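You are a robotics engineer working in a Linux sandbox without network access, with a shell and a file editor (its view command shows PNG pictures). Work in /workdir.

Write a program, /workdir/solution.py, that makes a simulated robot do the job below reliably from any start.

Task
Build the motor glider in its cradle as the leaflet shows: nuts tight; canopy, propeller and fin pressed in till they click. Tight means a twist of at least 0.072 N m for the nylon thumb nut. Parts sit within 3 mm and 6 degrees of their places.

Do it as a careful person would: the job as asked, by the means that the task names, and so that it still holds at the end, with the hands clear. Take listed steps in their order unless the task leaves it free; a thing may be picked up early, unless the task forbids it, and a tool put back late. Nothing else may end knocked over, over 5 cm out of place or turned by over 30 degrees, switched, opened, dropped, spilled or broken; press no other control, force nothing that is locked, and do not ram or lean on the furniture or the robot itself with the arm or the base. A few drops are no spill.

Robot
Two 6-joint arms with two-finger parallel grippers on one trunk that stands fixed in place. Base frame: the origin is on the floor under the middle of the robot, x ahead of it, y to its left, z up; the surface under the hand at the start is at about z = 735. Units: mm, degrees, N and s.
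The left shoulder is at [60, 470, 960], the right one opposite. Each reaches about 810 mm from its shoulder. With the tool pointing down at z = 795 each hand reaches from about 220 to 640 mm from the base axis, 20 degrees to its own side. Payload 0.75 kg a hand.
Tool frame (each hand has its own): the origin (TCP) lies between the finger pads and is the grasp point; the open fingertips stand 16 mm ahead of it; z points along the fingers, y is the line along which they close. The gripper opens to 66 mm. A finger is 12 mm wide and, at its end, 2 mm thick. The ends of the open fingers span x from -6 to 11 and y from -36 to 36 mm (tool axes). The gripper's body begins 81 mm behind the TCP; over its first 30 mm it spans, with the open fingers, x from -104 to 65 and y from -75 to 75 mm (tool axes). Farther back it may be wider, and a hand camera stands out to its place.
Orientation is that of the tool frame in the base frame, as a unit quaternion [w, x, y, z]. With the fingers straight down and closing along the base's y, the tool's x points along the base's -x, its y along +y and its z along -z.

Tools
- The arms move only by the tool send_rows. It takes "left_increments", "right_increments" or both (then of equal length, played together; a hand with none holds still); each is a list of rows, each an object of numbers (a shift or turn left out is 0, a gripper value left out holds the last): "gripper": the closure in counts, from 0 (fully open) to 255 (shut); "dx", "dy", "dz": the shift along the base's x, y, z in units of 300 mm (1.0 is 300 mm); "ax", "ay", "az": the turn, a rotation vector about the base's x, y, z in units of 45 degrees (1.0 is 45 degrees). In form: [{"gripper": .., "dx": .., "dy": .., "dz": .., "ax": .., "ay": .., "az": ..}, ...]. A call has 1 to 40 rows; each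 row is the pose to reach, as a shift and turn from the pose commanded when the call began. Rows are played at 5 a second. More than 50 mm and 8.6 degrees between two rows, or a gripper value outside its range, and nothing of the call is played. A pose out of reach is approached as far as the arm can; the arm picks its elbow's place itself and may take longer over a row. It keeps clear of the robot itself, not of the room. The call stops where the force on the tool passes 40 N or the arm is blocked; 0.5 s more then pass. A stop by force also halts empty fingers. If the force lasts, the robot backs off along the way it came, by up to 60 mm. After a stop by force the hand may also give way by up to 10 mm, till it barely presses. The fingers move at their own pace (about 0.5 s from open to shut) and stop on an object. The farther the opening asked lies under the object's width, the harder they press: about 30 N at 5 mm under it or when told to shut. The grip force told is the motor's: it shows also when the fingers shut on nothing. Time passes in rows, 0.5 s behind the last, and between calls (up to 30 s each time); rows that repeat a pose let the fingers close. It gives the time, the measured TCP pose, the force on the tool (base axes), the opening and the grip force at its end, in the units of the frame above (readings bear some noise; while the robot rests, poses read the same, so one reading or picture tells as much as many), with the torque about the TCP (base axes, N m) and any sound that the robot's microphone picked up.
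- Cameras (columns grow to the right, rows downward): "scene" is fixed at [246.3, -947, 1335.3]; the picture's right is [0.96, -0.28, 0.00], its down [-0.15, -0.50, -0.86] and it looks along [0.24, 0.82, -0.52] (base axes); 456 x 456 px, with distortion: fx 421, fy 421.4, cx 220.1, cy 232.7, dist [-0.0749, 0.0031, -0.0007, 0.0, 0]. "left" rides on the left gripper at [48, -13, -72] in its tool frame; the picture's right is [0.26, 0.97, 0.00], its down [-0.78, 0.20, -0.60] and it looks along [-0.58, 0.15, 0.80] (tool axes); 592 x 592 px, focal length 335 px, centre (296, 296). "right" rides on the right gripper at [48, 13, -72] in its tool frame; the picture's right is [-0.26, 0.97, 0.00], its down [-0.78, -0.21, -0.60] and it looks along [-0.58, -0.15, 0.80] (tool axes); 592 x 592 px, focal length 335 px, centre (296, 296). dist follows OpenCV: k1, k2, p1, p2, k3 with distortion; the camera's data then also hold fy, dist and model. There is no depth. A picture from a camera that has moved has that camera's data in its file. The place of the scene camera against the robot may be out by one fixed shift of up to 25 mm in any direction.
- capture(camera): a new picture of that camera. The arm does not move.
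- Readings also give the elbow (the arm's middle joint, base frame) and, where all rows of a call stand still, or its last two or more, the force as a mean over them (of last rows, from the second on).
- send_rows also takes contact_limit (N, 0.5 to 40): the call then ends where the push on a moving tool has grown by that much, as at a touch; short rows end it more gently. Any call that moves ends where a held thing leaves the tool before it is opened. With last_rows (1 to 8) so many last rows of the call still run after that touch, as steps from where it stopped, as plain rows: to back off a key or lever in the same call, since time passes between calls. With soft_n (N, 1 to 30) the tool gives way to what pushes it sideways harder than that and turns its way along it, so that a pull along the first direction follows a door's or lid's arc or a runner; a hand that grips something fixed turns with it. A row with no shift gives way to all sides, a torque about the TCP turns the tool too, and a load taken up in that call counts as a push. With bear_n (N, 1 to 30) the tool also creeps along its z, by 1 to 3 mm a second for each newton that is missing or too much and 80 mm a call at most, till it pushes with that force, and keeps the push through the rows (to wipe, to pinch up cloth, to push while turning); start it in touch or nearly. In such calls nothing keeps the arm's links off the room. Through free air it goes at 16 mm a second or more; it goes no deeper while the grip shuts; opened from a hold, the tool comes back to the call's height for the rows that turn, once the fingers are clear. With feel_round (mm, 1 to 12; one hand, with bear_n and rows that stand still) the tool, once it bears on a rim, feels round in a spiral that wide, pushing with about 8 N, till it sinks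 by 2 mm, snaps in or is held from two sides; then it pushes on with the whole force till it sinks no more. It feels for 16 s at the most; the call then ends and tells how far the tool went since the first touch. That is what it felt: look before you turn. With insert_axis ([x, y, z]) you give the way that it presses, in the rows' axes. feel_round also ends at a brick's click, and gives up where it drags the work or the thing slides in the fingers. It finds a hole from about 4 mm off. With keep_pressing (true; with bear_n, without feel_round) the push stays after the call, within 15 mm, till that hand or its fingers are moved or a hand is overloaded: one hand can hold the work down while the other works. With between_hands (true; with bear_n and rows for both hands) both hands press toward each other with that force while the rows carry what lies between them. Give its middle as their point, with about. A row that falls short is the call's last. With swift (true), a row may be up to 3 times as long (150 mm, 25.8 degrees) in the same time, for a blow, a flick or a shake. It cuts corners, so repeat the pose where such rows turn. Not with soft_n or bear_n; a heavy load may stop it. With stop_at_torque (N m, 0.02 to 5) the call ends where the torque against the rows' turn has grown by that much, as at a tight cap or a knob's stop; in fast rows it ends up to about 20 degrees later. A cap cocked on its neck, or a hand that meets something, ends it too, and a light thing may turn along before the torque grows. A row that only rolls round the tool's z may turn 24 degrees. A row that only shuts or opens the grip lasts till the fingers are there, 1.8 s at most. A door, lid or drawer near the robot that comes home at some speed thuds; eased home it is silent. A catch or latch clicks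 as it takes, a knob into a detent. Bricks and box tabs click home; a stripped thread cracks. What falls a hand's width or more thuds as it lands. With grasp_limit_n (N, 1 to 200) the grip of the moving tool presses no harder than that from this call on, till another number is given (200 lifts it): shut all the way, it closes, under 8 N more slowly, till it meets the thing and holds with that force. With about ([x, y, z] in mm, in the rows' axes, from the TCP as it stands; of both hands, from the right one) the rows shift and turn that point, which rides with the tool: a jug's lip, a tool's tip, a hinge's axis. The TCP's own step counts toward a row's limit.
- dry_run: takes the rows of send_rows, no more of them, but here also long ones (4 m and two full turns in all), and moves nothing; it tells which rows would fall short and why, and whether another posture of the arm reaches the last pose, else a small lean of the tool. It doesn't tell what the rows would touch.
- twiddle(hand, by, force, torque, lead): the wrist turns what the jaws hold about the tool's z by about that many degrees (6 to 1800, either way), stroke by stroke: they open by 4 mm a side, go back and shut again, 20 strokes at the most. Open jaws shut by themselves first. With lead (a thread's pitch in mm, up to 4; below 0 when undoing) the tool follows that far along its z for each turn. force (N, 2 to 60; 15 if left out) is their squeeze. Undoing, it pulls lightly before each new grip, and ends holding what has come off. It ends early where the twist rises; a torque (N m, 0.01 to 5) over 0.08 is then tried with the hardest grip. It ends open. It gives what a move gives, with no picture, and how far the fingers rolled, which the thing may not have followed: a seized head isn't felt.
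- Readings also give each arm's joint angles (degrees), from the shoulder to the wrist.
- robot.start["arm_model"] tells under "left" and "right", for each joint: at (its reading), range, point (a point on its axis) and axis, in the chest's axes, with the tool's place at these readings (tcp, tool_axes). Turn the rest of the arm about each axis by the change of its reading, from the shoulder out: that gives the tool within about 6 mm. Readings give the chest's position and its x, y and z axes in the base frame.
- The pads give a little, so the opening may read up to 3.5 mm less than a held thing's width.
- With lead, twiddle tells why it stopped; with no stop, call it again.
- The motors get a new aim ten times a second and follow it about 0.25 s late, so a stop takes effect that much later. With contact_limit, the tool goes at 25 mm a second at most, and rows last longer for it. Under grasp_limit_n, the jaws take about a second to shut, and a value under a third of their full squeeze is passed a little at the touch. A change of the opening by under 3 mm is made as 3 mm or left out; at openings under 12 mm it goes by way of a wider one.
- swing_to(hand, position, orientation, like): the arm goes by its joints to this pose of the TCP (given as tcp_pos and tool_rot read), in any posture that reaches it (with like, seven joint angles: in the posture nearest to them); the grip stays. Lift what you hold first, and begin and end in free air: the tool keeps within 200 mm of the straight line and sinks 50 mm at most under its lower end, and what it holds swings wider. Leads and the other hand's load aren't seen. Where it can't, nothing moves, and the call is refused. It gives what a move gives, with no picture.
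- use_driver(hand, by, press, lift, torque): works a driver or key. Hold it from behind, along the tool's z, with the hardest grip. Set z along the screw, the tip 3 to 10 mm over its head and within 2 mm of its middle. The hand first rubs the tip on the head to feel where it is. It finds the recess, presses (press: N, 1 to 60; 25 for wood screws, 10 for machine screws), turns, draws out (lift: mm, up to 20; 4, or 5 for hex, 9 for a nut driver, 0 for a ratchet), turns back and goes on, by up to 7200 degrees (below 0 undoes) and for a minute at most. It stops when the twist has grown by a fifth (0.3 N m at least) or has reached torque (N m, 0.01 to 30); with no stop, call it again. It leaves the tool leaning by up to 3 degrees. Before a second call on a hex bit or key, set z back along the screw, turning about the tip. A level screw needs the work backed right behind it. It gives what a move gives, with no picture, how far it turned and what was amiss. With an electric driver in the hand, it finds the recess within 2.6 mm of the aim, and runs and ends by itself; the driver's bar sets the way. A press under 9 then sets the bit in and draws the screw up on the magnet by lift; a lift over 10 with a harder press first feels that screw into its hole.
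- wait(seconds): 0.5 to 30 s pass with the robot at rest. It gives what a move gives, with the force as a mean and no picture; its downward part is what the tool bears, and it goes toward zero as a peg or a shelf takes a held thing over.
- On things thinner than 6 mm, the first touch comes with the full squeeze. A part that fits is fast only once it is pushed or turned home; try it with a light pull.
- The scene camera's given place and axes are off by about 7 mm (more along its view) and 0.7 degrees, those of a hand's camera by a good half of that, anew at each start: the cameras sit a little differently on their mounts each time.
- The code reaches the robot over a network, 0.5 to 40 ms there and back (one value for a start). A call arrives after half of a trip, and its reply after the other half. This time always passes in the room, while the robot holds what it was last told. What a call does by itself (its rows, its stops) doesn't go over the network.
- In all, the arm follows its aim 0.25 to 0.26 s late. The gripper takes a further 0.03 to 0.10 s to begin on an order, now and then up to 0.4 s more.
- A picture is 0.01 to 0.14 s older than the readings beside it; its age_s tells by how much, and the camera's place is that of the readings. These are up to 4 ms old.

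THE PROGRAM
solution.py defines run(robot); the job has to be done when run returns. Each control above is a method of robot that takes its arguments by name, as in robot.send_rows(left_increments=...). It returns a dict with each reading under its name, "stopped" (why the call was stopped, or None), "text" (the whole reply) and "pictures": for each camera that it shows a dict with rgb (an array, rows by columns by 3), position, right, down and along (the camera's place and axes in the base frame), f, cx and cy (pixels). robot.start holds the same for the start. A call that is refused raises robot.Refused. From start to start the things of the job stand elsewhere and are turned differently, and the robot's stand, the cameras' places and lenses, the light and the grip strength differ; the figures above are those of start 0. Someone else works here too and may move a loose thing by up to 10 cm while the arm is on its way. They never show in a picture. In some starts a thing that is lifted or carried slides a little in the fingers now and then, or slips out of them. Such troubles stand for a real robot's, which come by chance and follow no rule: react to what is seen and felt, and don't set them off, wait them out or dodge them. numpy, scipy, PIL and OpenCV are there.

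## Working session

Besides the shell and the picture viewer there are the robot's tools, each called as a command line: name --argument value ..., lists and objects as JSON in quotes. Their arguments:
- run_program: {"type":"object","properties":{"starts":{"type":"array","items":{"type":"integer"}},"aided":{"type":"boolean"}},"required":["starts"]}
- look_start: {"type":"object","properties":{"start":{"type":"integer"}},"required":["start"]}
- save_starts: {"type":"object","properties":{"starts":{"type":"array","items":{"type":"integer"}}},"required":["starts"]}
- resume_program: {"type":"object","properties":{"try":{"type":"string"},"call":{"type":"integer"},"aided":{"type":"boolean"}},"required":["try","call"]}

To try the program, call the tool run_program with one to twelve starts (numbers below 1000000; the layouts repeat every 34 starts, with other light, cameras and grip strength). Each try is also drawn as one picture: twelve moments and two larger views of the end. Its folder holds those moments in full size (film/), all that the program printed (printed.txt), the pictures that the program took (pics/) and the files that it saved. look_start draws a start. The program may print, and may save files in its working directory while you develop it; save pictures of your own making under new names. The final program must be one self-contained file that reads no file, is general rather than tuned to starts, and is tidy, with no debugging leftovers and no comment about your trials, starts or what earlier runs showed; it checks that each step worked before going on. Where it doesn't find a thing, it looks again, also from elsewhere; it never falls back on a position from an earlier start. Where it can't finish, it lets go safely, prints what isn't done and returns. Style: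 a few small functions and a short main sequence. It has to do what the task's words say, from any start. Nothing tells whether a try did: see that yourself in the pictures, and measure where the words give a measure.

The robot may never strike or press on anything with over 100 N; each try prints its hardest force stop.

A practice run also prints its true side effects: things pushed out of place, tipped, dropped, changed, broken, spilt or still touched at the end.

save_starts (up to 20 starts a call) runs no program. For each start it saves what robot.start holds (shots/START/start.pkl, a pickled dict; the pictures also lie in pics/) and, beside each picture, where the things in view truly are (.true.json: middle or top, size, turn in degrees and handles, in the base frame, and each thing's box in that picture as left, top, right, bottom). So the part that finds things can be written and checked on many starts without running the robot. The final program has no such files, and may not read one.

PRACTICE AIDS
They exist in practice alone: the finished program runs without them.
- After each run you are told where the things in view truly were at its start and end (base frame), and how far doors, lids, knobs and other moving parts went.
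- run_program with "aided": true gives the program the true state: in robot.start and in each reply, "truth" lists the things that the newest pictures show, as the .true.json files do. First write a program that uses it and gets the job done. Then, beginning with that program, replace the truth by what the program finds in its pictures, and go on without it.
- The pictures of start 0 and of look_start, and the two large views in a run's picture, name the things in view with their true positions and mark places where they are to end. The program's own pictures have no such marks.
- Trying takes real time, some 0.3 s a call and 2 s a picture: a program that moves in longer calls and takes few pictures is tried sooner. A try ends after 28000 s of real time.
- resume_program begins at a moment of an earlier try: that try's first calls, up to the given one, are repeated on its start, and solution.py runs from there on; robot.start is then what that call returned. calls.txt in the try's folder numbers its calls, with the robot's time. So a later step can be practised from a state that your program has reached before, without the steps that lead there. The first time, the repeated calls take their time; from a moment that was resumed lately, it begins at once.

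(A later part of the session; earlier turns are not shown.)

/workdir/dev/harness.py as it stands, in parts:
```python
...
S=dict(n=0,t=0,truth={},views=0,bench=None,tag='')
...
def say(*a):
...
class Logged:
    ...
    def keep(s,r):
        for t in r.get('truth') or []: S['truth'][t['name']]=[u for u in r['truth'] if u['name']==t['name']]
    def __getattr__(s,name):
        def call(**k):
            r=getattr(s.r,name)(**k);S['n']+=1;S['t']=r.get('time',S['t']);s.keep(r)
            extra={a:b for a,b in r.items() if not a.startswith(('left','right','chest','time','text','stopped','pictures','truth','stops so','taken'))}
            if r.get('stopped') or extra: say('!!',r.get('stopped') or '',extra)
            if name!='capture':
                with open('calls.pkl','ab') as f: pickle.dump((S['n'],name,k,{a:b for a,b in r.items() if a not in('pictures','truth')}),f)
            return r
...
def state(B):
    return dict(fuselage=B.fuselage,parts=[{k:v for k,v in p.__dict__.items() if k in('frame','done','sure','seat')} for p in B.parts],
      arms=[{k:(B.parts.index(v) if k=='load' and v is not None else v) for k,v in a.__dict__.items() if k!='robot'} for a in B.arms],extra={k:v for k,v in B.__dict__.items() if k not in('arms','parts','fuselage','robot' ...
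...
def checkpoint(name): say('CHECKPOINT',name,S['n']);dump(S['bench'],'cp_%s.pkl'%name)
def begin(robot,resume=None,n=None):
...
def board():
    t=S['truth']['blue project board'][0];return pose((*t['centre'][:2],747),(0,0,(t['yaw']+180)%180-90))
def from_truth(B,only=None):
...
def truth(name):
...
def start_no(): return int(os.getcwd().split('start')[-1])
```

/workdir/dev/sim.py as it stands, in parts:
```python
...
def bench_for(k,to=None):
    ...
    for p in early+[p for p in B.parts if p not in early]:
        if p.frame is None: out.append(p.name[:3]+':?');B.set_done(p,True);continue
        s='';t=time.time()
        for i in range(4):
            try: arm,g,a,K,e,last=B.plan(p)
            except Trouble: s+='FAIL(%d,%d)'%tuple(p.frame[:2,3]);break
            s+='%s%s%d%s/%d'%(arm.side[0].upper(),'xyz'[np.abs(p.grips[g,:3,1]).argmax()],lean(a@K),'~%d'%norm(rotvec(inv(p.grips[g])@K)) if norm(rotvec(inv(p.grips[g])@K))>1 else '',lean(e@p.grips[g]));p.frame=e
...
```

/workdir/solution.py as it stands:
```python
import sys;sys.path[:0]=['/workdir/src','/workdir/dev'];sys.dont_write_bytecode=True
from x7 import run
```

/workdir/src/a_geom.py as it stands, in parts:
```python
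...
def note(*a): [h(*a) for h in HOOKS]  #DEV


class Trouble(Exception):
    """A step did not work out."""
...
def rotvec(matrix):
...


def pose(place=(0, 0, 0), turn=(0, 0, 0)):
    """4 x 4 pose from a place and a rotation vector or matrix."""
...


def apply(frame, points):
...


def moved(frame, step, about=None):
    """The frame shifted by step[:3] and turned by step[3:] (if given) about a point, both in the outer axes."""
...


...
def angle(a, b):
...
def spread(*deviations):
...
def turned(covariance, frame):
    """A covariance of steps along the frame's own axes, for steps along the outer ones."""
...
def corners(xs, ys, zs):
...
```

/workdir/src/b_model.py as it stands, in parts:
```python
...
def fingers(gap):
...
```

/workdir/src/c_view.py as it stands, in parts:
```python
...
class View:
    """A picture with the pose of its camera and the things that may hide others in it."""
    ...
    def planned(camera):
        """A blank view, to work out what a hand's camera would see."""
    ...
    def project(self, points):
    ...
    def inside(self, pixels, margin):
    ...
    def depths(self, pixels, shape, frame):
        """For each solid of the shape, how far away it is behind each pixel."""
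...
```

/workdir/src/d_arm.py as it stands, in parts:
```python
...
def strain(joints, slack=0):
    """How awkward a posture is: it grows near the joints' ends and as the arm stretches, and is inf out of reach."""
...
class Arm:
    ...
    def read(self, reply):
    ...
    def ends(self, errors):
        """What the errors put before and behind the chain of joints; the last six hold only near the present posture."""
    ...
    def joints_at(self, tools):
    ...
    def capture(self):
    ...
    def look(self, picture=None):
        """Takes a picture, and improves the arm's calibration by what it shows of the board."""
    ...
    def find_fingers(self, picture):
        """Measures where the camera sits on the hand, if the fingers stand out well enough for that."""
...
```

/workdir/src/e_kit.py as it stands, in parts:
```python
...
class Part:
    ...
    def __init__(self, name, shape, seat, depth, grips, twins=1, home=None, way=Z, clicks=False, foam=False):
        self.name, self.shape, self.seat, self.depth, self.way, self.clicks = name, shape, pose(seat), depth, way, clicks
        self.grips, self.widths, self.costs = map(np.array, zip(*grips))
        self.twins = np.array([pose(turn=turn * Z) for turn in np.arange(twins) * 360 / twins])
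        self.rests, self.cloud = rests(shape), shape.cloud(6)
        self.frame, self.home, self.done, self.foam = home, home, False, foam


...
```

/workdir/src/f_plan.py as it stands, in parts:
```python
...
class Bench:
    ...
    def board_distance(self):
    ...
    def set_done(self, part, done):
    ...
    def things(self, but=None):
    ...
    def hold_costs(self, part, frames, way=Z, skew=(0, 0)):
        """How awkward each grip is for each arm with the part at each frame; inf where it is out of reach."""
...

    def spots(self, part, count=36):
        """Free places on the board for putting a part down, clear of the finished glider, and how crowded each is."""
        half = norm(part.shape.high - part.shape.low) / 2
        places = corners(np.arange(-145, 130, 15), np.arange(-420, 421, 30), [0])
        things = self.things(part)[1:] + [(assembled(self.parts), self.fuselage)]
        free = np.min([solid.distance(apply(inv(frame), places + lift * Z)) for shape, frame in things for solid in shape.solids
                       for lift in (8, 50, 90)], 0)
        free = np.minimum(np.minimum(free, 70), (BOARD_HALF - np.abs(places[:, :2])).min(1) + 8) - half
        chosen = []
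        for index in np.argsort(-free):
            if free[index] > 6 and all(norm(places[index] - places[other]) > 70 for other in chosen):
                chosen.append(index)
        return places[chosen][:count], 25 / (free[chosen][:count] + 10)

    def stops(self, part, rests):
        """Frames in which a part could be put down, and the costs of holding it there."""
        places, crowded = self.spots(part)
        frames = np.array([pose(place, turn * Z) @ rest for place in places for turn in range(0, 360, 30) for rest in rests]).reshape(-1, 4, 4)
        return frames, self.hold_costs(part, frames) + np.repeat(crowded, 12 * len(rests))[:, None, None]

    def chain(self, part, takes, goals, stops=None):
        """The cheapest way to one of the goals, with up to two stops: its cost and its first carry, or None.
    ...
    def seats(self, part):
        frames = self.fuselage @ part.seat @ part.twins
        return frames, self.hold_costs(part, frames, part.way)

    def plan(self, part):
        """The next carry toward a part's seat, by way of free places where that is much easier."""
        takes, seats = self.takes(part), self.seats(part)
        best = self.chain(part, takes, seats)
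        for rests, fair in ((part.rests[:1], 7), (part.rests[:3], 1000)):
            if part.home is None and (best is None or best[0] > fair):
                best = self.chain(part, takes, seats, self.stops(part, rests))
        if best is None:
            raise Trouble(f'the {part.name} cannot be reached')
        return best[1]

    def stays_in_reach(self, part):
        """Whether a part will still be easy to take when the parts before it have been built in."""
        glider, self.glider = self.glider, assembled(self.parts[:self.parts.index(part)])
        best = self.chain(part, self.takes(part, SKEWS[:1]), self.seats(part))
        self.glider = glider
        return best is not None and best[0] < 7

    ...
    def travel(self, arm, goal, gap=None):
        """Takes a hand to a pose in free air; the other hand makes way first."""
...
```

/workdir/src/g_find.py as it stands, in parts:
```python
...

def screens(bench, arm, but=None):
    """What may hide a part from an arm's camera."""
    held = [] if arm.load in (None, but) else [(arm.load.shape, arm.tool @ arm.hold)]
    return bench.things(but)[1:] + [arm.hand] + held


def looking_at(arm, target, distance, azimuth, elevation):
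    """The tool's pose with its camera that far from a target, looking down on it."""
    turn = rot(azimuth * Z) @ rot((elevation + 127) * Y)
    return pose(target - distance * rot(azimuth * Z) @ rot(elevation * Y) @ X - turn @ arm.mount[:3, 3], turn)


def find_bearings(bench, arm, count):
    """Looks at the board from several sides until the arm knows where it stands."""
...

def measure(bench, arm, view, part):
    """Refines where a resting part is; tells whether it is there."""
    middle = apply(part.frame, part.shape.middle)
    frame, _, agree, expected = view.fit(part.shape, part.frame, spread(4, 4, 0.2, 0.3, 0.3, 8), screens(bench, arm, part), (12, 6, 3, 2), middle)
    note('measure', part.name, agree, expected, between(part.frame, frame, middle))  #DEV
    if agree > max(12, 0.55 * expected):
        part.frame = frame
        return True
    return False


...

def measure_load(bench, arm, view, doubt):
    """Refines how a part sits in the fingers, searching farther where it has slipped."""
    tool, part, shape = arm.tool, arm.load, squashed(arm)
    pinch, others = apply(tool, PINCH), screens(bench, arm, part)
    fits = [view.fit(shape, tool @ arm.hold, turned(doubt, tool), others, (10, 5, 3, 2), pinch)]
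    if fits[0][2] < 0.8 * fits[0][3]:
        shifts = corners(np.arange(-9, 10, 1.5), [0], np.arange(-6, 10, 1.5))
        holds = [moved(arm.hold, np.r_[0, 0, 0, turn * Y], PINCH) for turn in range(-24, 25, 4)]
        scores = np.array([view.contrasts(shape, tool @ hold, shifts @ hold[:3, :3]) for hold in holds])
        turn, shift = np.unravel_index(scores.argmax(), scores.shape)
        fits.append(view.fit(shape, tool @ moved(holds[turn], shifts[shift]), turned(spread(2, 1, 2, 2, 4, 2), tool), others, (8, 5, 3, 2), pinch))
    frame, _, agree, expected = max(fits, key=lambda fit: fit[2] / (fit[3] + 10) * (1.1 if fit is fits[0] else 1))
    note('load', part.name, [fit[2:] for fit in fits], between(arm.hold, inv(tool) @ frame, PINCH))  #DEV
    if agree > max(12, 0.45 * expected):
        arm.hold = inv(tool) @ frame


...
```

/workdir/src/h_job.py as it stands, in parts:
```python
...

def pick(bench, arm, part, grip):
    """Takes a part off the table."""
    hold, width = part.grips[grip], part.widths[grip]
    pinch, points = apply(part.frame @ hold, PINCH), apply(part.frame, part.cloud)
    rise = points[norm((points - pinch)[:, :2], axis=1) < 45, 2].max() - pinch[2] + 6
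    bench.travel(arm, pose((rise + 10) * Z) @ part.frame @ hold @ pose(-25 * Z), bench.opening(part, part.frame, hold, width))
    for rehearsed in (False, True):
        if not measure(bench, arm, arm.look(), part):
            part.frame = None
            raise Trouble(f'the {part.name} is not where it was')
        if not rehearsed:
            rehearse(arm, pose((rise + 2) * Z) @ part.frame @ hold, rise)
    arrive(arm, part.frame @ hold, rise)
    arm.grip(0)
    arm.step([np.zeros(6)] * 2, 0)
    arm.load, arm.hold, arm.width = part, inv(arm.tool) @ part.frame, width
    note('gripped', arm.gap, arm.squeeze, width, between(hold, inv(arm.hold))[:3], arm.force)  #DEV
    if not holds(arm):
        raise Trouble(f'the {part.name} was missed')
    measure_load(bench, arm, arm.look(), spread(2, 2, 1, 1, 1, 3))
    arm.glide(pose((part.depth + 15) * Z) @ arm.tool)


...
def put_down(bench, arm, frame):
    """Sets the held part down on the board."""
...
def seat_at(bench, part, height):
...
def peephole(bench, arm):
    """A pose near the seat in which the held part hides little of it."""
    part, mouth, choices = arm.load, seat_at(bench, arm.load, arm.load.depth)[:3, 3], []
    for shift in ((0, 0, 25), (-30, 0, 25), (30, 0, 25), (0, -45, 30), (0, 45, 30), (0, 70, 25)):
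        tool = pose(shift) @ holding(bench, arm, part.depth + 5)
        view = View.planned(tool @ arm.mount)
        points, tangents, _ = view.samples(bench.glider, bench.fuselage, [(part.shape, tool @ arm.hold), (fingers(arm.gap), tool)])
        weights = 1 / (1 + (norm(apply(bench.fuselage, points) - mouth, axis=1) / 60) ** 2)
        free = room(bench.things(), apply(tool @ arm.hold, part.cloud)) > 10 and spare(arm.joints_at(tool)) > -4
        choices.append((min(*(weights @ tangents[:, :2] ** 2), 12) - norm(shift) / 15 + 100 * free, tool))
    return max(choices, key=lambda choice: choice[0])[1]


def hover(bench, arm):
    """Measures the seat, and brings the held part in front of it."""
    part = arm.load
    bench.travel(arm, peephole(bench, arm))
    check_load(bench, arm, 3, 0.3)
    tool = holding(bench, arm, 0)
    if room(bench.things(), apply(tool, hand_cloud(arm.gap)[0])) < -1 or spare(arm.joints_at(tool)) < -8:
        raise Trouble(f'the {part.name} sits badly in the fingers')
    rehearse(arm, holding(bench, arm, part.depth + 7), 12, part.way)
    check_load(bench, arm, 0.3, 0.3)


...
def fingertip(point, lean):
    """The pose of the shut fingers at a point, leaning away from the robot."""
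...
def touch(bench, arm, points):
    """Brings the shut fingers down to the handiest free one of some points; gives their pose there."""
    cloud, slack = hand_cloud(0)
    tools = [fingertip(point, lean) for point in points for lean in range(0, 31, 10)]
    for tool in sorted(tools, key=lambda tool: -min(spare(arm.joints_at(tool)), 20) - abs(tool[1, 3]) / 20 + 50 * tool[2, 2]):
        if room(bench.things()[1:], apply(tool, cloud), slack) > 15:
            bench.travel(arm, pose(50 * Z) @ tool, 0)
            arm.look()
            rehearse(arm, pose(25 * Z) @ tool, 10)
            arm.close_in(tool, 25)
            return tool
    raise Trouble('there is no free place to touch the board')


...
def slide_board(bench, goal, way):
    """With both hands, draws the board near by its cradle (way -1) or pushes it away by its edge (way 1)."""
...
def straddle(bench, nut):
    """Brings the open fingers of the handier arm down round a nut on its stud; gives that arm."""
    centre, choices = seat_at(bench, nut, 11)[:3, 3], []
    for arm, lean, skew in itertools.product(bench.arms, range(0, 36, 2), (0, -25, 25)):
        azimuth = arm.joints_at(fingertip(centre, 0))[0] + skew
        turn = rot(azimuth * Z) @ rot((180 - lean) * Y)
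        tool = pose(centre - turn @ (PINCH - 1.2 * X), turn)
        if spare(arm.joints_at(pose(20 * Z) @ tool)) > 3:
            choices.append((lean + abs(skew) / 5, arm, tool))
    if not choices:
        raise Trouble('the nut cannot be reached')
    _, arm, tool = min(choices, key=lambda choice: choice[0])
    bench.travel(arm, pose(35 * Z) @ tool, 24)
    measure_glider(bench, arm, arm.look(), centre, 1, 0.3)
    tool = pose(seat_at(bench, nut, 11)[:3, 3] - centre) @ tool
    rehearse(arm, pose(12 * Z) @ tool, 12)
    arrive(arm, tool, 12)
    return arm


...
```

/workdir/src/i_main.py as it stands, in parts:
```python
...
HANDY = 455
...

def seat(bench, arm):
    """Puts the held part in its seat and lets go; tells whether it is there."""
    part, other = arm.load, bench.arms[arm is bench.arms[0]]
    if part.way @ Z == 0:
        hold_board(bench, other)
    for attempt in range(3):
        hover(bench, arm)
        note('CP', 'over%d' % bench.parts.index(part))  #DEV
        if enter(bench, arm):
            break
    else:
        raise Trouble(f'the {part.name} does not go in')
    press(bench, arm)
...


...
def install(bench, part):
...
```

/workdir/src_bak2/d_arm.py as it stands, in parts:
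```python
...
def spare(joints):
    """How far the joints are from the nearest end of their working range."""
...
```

```bash
cd /workdir; python - <<'E'
def sub(f,a,b):
    s=open('src/'+f).read(); assert a in s,(f,a); open('src/'+f,'w').write(s.replace(a,b))
# planner
sub('f_plan.py','''    def spots(self, part, count=36):
        """Free places on the board for putting a part down, clear of the finished glider, and how crowded each is."""
        half = norm(part.shape.high - part.shape.low) / 2
        places = corners(np.arange(-145, 130, 15), np.arange(-420, 421, 30), [0])
''','''    def spots(self, part, beyond):
        """Free places for putting a part down, that far from the board's middle line or more, and how crowded each is."""
        half = norm(part.shape.high - part.shape.low) / 2
        places = corners(np.arange(-145, 130, 15), [y for y in range(-420, 421, 30) if abs(y) >= beyond], [0])
''')
sub('f_plan.py','''        return places[chosen][:count], 25 / (free[chosen][:count] + 10)

    def stops(self, part, rests):''','''        return places[chosen], 25 / (free[chosen] + 10)

    def stops(self, part, rests, beyond=0):''')
sub('f_plan.py',"self.spots(part)\n","self.spots(part, beyond)\n")
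sub('f_plan.py',"return frames, self.hold_costs(part, frames, part.way)","return frames, 2 * self.hold_costs(part, frames, part.way)")
sub('f_plan.py','''    def plan(self, part):
        """The next carry toward a part's seat, by way of free places where that is much easier."""
        takes, seats = self.takes(part), self.seats(part)
        best = self.chain(part, takes, seats)
        for rests, fair in ((part.rests[:1], 7), (part.rests[:3], 1000)):
            if part.home is None and (best is None or best[0] > fair):
                best = self.chain(part, takes, seats, self.stops(part, rests))
        if best is None:
            raise Trouble(f'the {part.name} cannot be reached')
        return best[1]
''','''    def plan(self, part, aside=False):
        """The next carry toward a part's seat or to a place aside, by way of free places where that is much easier, or None."""
        takes, goals = self.takes(part), self.stops(part, part.rests[:1], 270) if aside else self.seats(part)
        best = self.chain(part, takes, goals)
        for rests, fair in ((part.rests[:1], 8), (part.rests[:3], 1000)):
            if part is not self.wing and (best is None or best[0] > fair):
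                best = self.chain(part, takes, goals, self.stops(part, rests))
        return best and best[1]
''')
sub('f_plan.py',"if part is not self.wing and (best is None or best[0] > fair):","if best is None or (best[0] > fair and part.home is None):")
sub('f_plan.py',"return best is not None and best[0] < 7","return best is not None and best[0] < 9")
# loads
sub('g_find.py','''def measure_load(bench, arm, view, doubt):
    """Refines how a part sits in the fingers, searching farther where it has slipped."""''','''def measure_load(bench, arm, view, doubt, turns=((0, 0, 0),)):
    """Refines how a part sits in the fingers, in which it may have made one of some turns; searches farther where it has slipped."""''')
sub('g_find.py',"""    fits = [view.fit(shape, tool @ arm.hold, turned(doubt, tool), others, (10, 5, 3, 2), pinch)]
    if fits[0][2] < 0.8 * fits[0][3]:""","""    guesses = [tool @ moved(arm.hold, np.r_[0, 0, 0, turn], PINCH) for turn in turns]
    fits = [max((view.fit(shape, guess, turned(doubt, tool), others, (10, 5, 3, 2), pinch) for guess in guesses), key=quality)]
    arm.hold = inv(tool) @ (guesses[0] if len(turns) == 1 else fits[0][0])
    if quality(fits[0]) < 0.75:""")
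sub('g_find.py',"max(fits, key=lambda fit: fit[2] / (fit[3] + 10) * (1.1 if fit is fits[0] else 1))","max(fits, key=lambda fit: quality(fit) * (1.1 if fit is fits[0] else 1))")
sub('g_find.py','''def looking_at(''','''def quality(fit):
    """The share of a fitted outline that lies on edges of the picture."""
    return fit[2] / (fit[3] + 10)


def looking_at(''')
sub('g_find.py','''def measure(bench''','''def outlooks(bench):
    """Poses from which a hand can look round, each with the cells that its camera has in plain sight."""
    result = []
    for arm, waist, far, high, lean in itertools.product(bench.arms, range(-60, 61, 15), range(300, 651, 70), (-60, 20), (-20, 0, 20)):
        tool = arm.ends(arm.errors)[0] @ pose(turn=waist * Z) @ pose((far, 0, high), (180 - lean) * Y)
        if -170 < tool[0, 3] < 230 and abs(tool[1, 3]) < 470 and strain(arm.joints_at(tool)) < 2:
            view = View.planned(tool @ arm.mount)
            pixels, away = view.project(CELLS), norm(CELLS - view.camera[:3, 3], axis=1)
            seen = view.inside(pixels, 35) & (away < 420)
            for shape, frame in bench.things()[1:3] + [(fingers(66), tool)]:
                seen[seen] = view.depths(pixels[seen], shape, frame).min(0) > away[seen] - 12
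            result.append((arm, tool, seen))
    return result


def search(bench, wanted):
    """Looks round until these parts are found, first near where they were last."""
    hope = np.where(np.all(np.abs(CELLS[:, :2]) < BOARD_HALF + 40, 1), 1.0, 0.2)
    for part in wanted:
        if part.lost_at is not None:
            hope += 20 * (norm((CELLS - part.lost_at)[:, :2], axis=1) < 120)
    choices = outlooks(bench)
    for attempt in range(16):
        if all(part.frame is not None for part in wanted):
            return
        arm, tool, seen = choices.pop(np.argmax([hope @ seen for _, _, seen in choices]))
        bench.travel(arm, tool, 66)
        spot_parts(bench, arm, arm.look())
        hope *= np.where(seen, 0.1, 1)
    raise Trouble(f"not found: {', '.join(part.name for part in wanted if part.frame is None)}")


def measure(bench''')
sub('g_find.py','''def screens(''','''CELLS = corners(np.arange(-225, 351, 25), np.arange(-550, 551, 25), [3])


def screens(''')
sub('e_kit.py',"self.frame, self.home, self.done, self.foam = home, home, False, foam","self.frame, self.home, self.lost_at, self.done, self.foam = home, home, None, False, foam")
# job
sub('h_job.py','''def pick(bench, arm, part, grip):
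    """Takes a part off the table."""
    hold, width = part.grips[grip], part.widths[grip]
''','''def pick(bench, arm, part, grip, hold):
    """Takes a part off the table with the tool at a pose in the part's frame; it ends in the grip of that number."""
    width = part.widths[grip]
''')
sub('h_job.py',"    measure_load(bench, arm, arm.look(), spread(2, 2, 1, 1, 1, 3))\n","""    arm.hold[1, 3] -= apply(arm.hold @ hold, PINCH)[1]
    skew = rotvec(inv(part.grips[grip]) @ hold)
    measure_load(bench, arm, arm.look(), spread(2, 1, 1, 2, 1, 3), np.linspace(skew, 0 * skew, 1 + round(norm(skew) / 6)))
""")
sub('h_job.py',"> 10 and spare(arm.joints_at(tool)) > -4","> 10 and strain(arm.joints_at(tool), 3) < np.inf")
sub('h_job.py',"< -1 or spare(arm.joints_at(tool)) < -8:","< -2 or strain(arm.joints_at(tool), 6) == np.inf:")
sub('h_job.py',"-min(spare(arm.joints_at(tool)), 20) - abs(tool[1, 3]) / 20 + 50 * tool[2, 2]","strain(arm.joints_at(tool)) - abs(tool[1, 3]) / 200 + 5 * tool[2, 2]")
sub('h_job.py',"""        if spare(arm.joints_at(pose(20 * Z) @ tool)) > 3:
            choices.append((lean + abs(skew) / 5, arm, tool))
    if not choices:
        raise Trouble('the nut cannot be reached')
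    _, arm, tool = min(choices, key=lambda choice: choice[0])
""","""        choices.append((lean + abs(skew) / 5 + 2 * strain(arm.joints_at(pose(20 * Z) @ tool)), arm, tool))
    _, arm, tool = min(choices, key=lambda choice: choice[0])
""")
s=open('src/i_main.py').read()
a=s.index('HANDY');b=s.index('def seat(')
s=s[:a]+'''HANDY, NEAREST, LONGEST_PULL = 455, 378, 150


def carry(bench, part, aside=False):
    """Picks a part up. Gives the arm if its grip suits the seat; else puts the part where it can be taken better."""
    if part.frame is None:
        search(bench, [part])
    while not (plan := bench.plan(part, aside)):
        nearer = max(bench.board_distance() - 45, NEAREST, bench.board_home - LONGEST_PULL)
        if nearer > bench.board_distance() - 16:
            raise Trouble(f'the {part.name} cannot be reached')
        slide_board(bench, nearer, -1)
    arm, grip, part.frame, take, goal, last = plan
    note('PLAN', part.name, arm.side, grip, last, angle((part.frame @ take)[:3, 2], -Z), angle((goal @ part.grips[grip])[:3, 2], -Z), goal[:3, 3])  #DEV
    pick(bench, arm, part, grip, take)
    if last and not aside:
        part.seat = pose(part.seat[:3, 3], (inv(bench.fuselage) @ goal)[:3, :3])
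        return arm
    put_down(bench, arm, goal)
    return None


'''+s[b:]
open('src/i_main.py','w').write(s)
s=open('dev/sim.py').read()
s=s.replace("""            try: arm,g,a,K,e,last=B.plan(p)
            except Trouble: s+='FAIL(%d,%d)'%tuple(p.frame[:2,3]);break""","""            pl=B.plan(p,p in early)
            if not pl: s+='FAIL(%d,%d)'%tuple(p.frame[:2,3]);break
            arm,g,a,K,e,last=pl""").replace("B.set_done(p,True)\n        if p.home","if p in early: s+='>(%d,%d)%s'%(*p.frame[:2,3],B.stays_in_reach(p))\n        else: B.set_done(p,True)\n        if p.home")
open('dev/sim.py','w').write(s)
E
cd dev; cat > t9.py <<'E'
from sim import *
B,b=bench_for(9,455);t=time.time();C=outlooks(B);print(len(C),time.time()-t)
hope = np.where(np.all(np.abs(CELLS[:, :2]) < BOARD_HALF + 40, 1), 1.0, 0.2);cnt=np.zeros(len(CELLS),int)
for i in range(10):
    arm,tool,seen=C.pop(np.argmax([hope@s for _,_,s in C]));hope*=np.where(seen,.1,1);cnt+=seen
    print(arm.side,tool[:3,3],arm.joints_at(tool),(hope>.5).sum())
    if i in(5,9): print('\n'.join(''.join(map(str,r)) for r in cnt.reshape(24,-1)[::-1,::-1]))
from h_job import *
for k in (9,0,8):
  B,b=bench_for(k,455)
  for nut in B.parts[9:]:
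    centre=seat_at(B,nut,11)[:3,3];ch=[]
    for arm, ln, skew in itertools.product(B.arms, range(0, 36, 2), (0, -25, 25)):
        azimuth = arm.joints_at(fingertip(centre, 0))[0] + skew
        turn = rot(azimuth * Z) @ rot((180 - ln) * Y)
        tool = pose(centre - turn @ (PINCH - 1.2 * X), turn)
        ch.append((ln + abs(skew) / 5 + 2 * strain(arm.joints_at(pose(20 * Z) @ tool)),arm.side,ln,arm.joints_at(tool)))
    print(min(ch,key=lambda c:c[0]))
E
python t9.py; python sim.py 455 4 9 14 16 18 20 27 30
```

```text
192 0.8208796977996826
right [ -13.95 -230.    232.9 ] [ 30.    31.81  61.2    0.   106.98   0.  ] 526
left [-13.95 270.   232.9 ] [-30.    31.81  61.2    0.   106.98   0.  ] 325
right [-140.     -8.33  232.9 ] [60.   32.14 58.35  0.   89.51  0.  ] 236
right [-105.22 -372.35  232.9 ] [ 15.     4.18 102.7    0.    93.12   0.  ] 173
left [-105.22  412.35  232.9 ] [-15.     4.18 102.7    0.    93.12   0.  ] 120
left [ 64.62  30.38 152.9 ] [-45.    55.9   32.41   0.    71.69   0.  ] 86
000000000000000001100001100000000000000000000
000000000000000001100001111000000000000000000
000000000000000001110011111110000000000000000
000000000000000001110011111111000000000000000
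000000000000000001111011111111100000000000000
000000001111111101111111111122221111000000000
000000001111111112111111112222221111000000000
000000001111111112211111222222221111000000000
000001111111111112221112222222111111111000000
011211112221111112222112222211112222111121000
112221112222211111222122333111122222112221110
122222112222221111111111222222222222122222100
122222222222211100000000022222232222222222100
122222222222211000000000011110022222222222100
022222222222111101111101111221022222222222100
022222222221112111111111111121112222222222000
022222222221112111111111111112111222222222101
122222222211122222111111112221111222222222211
111222222111122222211111222211111122222221111
111111222122232222111111122112211122211111111
111111111122221122111111111111222111111111111
111111111111111110111111101110111111111111111
111111111111100001111111000000111111111111111
111111111111100011111110000000111111111111111
right [  45.  -450.   152.9] [ 0.   34.88 71.44  0.   93.68  0.  ] 65
left [ 97.62 358.   232.9 ] [-15.    17.66  83.89  -0.    58.45   0.  ] 47
left [-140.     48.33  152.9 ] [-60.    22.48  92.5    0.    45.02   0.  ] 28
left [-135.19  340.    232.9 ] [-30.     4.18 102.7    0.    93.12   0.  ] 21
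000000000000000001100001100000000001111111100
000011111111000001100001111000000001111111111
001111111111110001110011111110000001111111111
111111111111110001110011111111000001111111111
111111111111111111111011111111100000111111111
111111112222222212111111111122221111111111111
111111112222222223111111112222221111111111111
011111112222222223212111222222221111111111111
011112222222222223231112222222111111122111111
012322223332222222222112222211112222122232111
112222223333311111222122333111122222123332221
122223223333332111111111222222222222123333211
122223333333322100000000022333232233223333210
122223333333322100111100122221022233333333211
122223333333222201222202222332122233333333211
132223333332223222222222222232222233333333111
133223333332223222222222222223221222223333212
233333333322233322222222223332222222222223322
222333333222232222222222333322222122222221111
222222333233332222112222233212211122211111111
222222222233221122111222222111222111111111111
222222222222111110111122212210111111111111111
222222222222211101111112111110111111111111111
222222222222211111111110111111111111111111111
(np.float64(7.751560191985613), 'left', 6, array([-47.03,  56.21,  36.98,   0.03,  80.81,  -0.3 ]))
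(np.float64(11.094739422637575), 'right', 10, array([48.06, 55.02, 39.66, -0.06, 75.33,  0.32]))
(np.float64(9.678262848735232), 'right', 8, array([47.68, 56.2 , 37.18, -0.04, 78.62,  0.31]))
(np.float64(1.3042114641990161), 'right', 0, array([44.72, 55.36, 38.48, -0.  , 86.16,  0.29]))
(np.float64(0.55677638435431), 'left', 0, array([-39.65,  42.43,  63.03,   0.  ,  74.54,  -0.29]))
(np.float64(0.770017806123678), 'left', 0, array([-43.11,  50.02,  48.78,   0.  ,  81.21,  -0.29]))
4 [555 -20] nu*:Ly45/45>(125,360)True ba:Lx0/0 re:Lx4/4 se:Rx4/4 se:Rx12~11/4 ca:Lx0/0 nut:?
9 [555 -20] ba:Ly34~14/54 re:Lx4/4 se:Ry4/4 se:Rx4/4 ca:Lx0/0 nut:? nut:?
14 [555 -20] nu*:Ly29/29>(-130,360)True ba:Ly0/0 re:Lx4/4 se:Ry4/4 se:Ry4/4 ca:Lx14/14 nu:Ly14/14
16 [555 -20] nu*:Ry14/14>(-130,-300)True ba:Ly54/34 re:Lx4/4 se:Rx4/4 se:Rx0/0 ca:Lx4/4 nu:Ly9/9
18 [505 -70] nu*:Ly20/25Ly45/45>(-130,390)True nu*:Ly9/9>(-145,330)True ba:Lx4/4 re:Lx9/9 se:Rx12~11/4 se:Ry51/29 ca:Lx4/4
20 [455 -70] nu*:Ry46/44>(-130,-360)True ba:Lx4/4 re:Ly45/45Lx9/9 se:Ry29/29 se:Ry0/0 ca:FAIL(87,91) nu:Ly14/14
27 [555  80] nu*:Ly4/4>(-130,330)True nu*:Ry9/9>(-25,-390)True ba:Lx0/0 re:Lx0/0 se:Ry29/29 se:Ry19/19 ca:Lx0/0
30 [505 -20] ba:Lx0/0 re:Lx54/34 se:Ry4/4 se:Ry4/4 ca:Lx0/0 nu:Ly9/9 nut:?
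```

```bash
cd /workdir; python - <<'E'
s=open('dev/harness.py').read()
s=s.replace("""        for t in r.get('truth') or []: S['truth'][t['name']]=[u for u in r['truth'] if u['name']==t['name']]""","""        for t in r.get('truth') or []:
            old=[u for u in S['truth'].get(t['name'],[]) if norm(np.subtract(u['centre'],t['centre']))>15]
            S['truth'][t['name']]=([t]+old)[:2 if 'nut' in t['name'] or 'servo' in t['name'] else 1]""")
s=s.replace("if k in('frame','done','sure','seat')","if k in('frame','done','sure','seat','lost_at')")
open('dev/harness.py','w').write(s)
E
cat > dev/x9.py <<'E'
from harness import *
import i_main
from i_main import *
def search(B,parts):
    B.robot.capture(camera='scene');from_truth(B)
i_main.search=search
def wake(B):
    for arm in B.arms:
        p=B.robot.start['pictures'][arm.side];arm.find_fingers(p);arm.look(p)
    for arm in B.arms: find_bearings(B,arm,3)
def tell(B):
    B.robot.capture(camera='scene');say('TRUTH',[(n.split()[-1][:4],np.round(t[0]).astype(int).tolist(),int(t[1]),t[2]) for n in('fuselage','batt','rece','servo','canopy','prop','tailpl','fin','wing','nut') for t in truth(n)])
def survey(B,n):
    hope=np.where(np.all(np.abs(CELLS[:, :2]) < BOARD_HALF + 40, 1), 1.0, 0.2);C=outlooks(B);S['truth'].clear();B.robot.capture(camera='scene')
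    for i in range(n):
        arm,tool,seen=C.pop(np.argmax([hope@s for _,_,s in C]));hope*=np.where(seen,.1,1);B.travel(arm,tool,66);arm.look();say('survey',i)
    from_truth(B)
def run(robot):
    k=start_no();R,B=begin(robot)
    try:
        wake(B);B.board_home=B.board_distance();checkpoint('seen')
        slide_board(B,HANDY,-1);checkpoint('pulled');survey(B,8);say(S['truth']['blue project board'][0]);checkpoint('found')
        for i in PLAN[k]:
            if i==8:
                for nut in B.parts[9:]:
                    for _ in range(3):
                        if B.parts.index(nut) in PLAN[k] and not B.stays_in_reach(nut): carry(B,nut,True)
            install(B,B.parts[i]);tell(B)
        if 8 not in PLAN[k]: slide_board(B,B.board_home,1);tell(B);say(S['truth']['blue project board'][0])
    except Trouble as t: say('TROUBLE',t);print('TROUBLE',t)
PLAN={9:(8,9),15:(8,10),16:(8,9),18:(6,7),22:(6,7),25:(6,7),30:(6,7),20:(4,5),28:(4,5),5:(4,5),19:(0,1,2),29:(2,3,1)}
E
sed -i 's/from x[0-9]* import/from x9 import/' solution.py; cd dev; python -c "import x9"; python -m pyflakes ../src/*.py 2>/dev/null | grep -v -E "may be undefined|unable to detect" | head
```

```text
(no output)
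```

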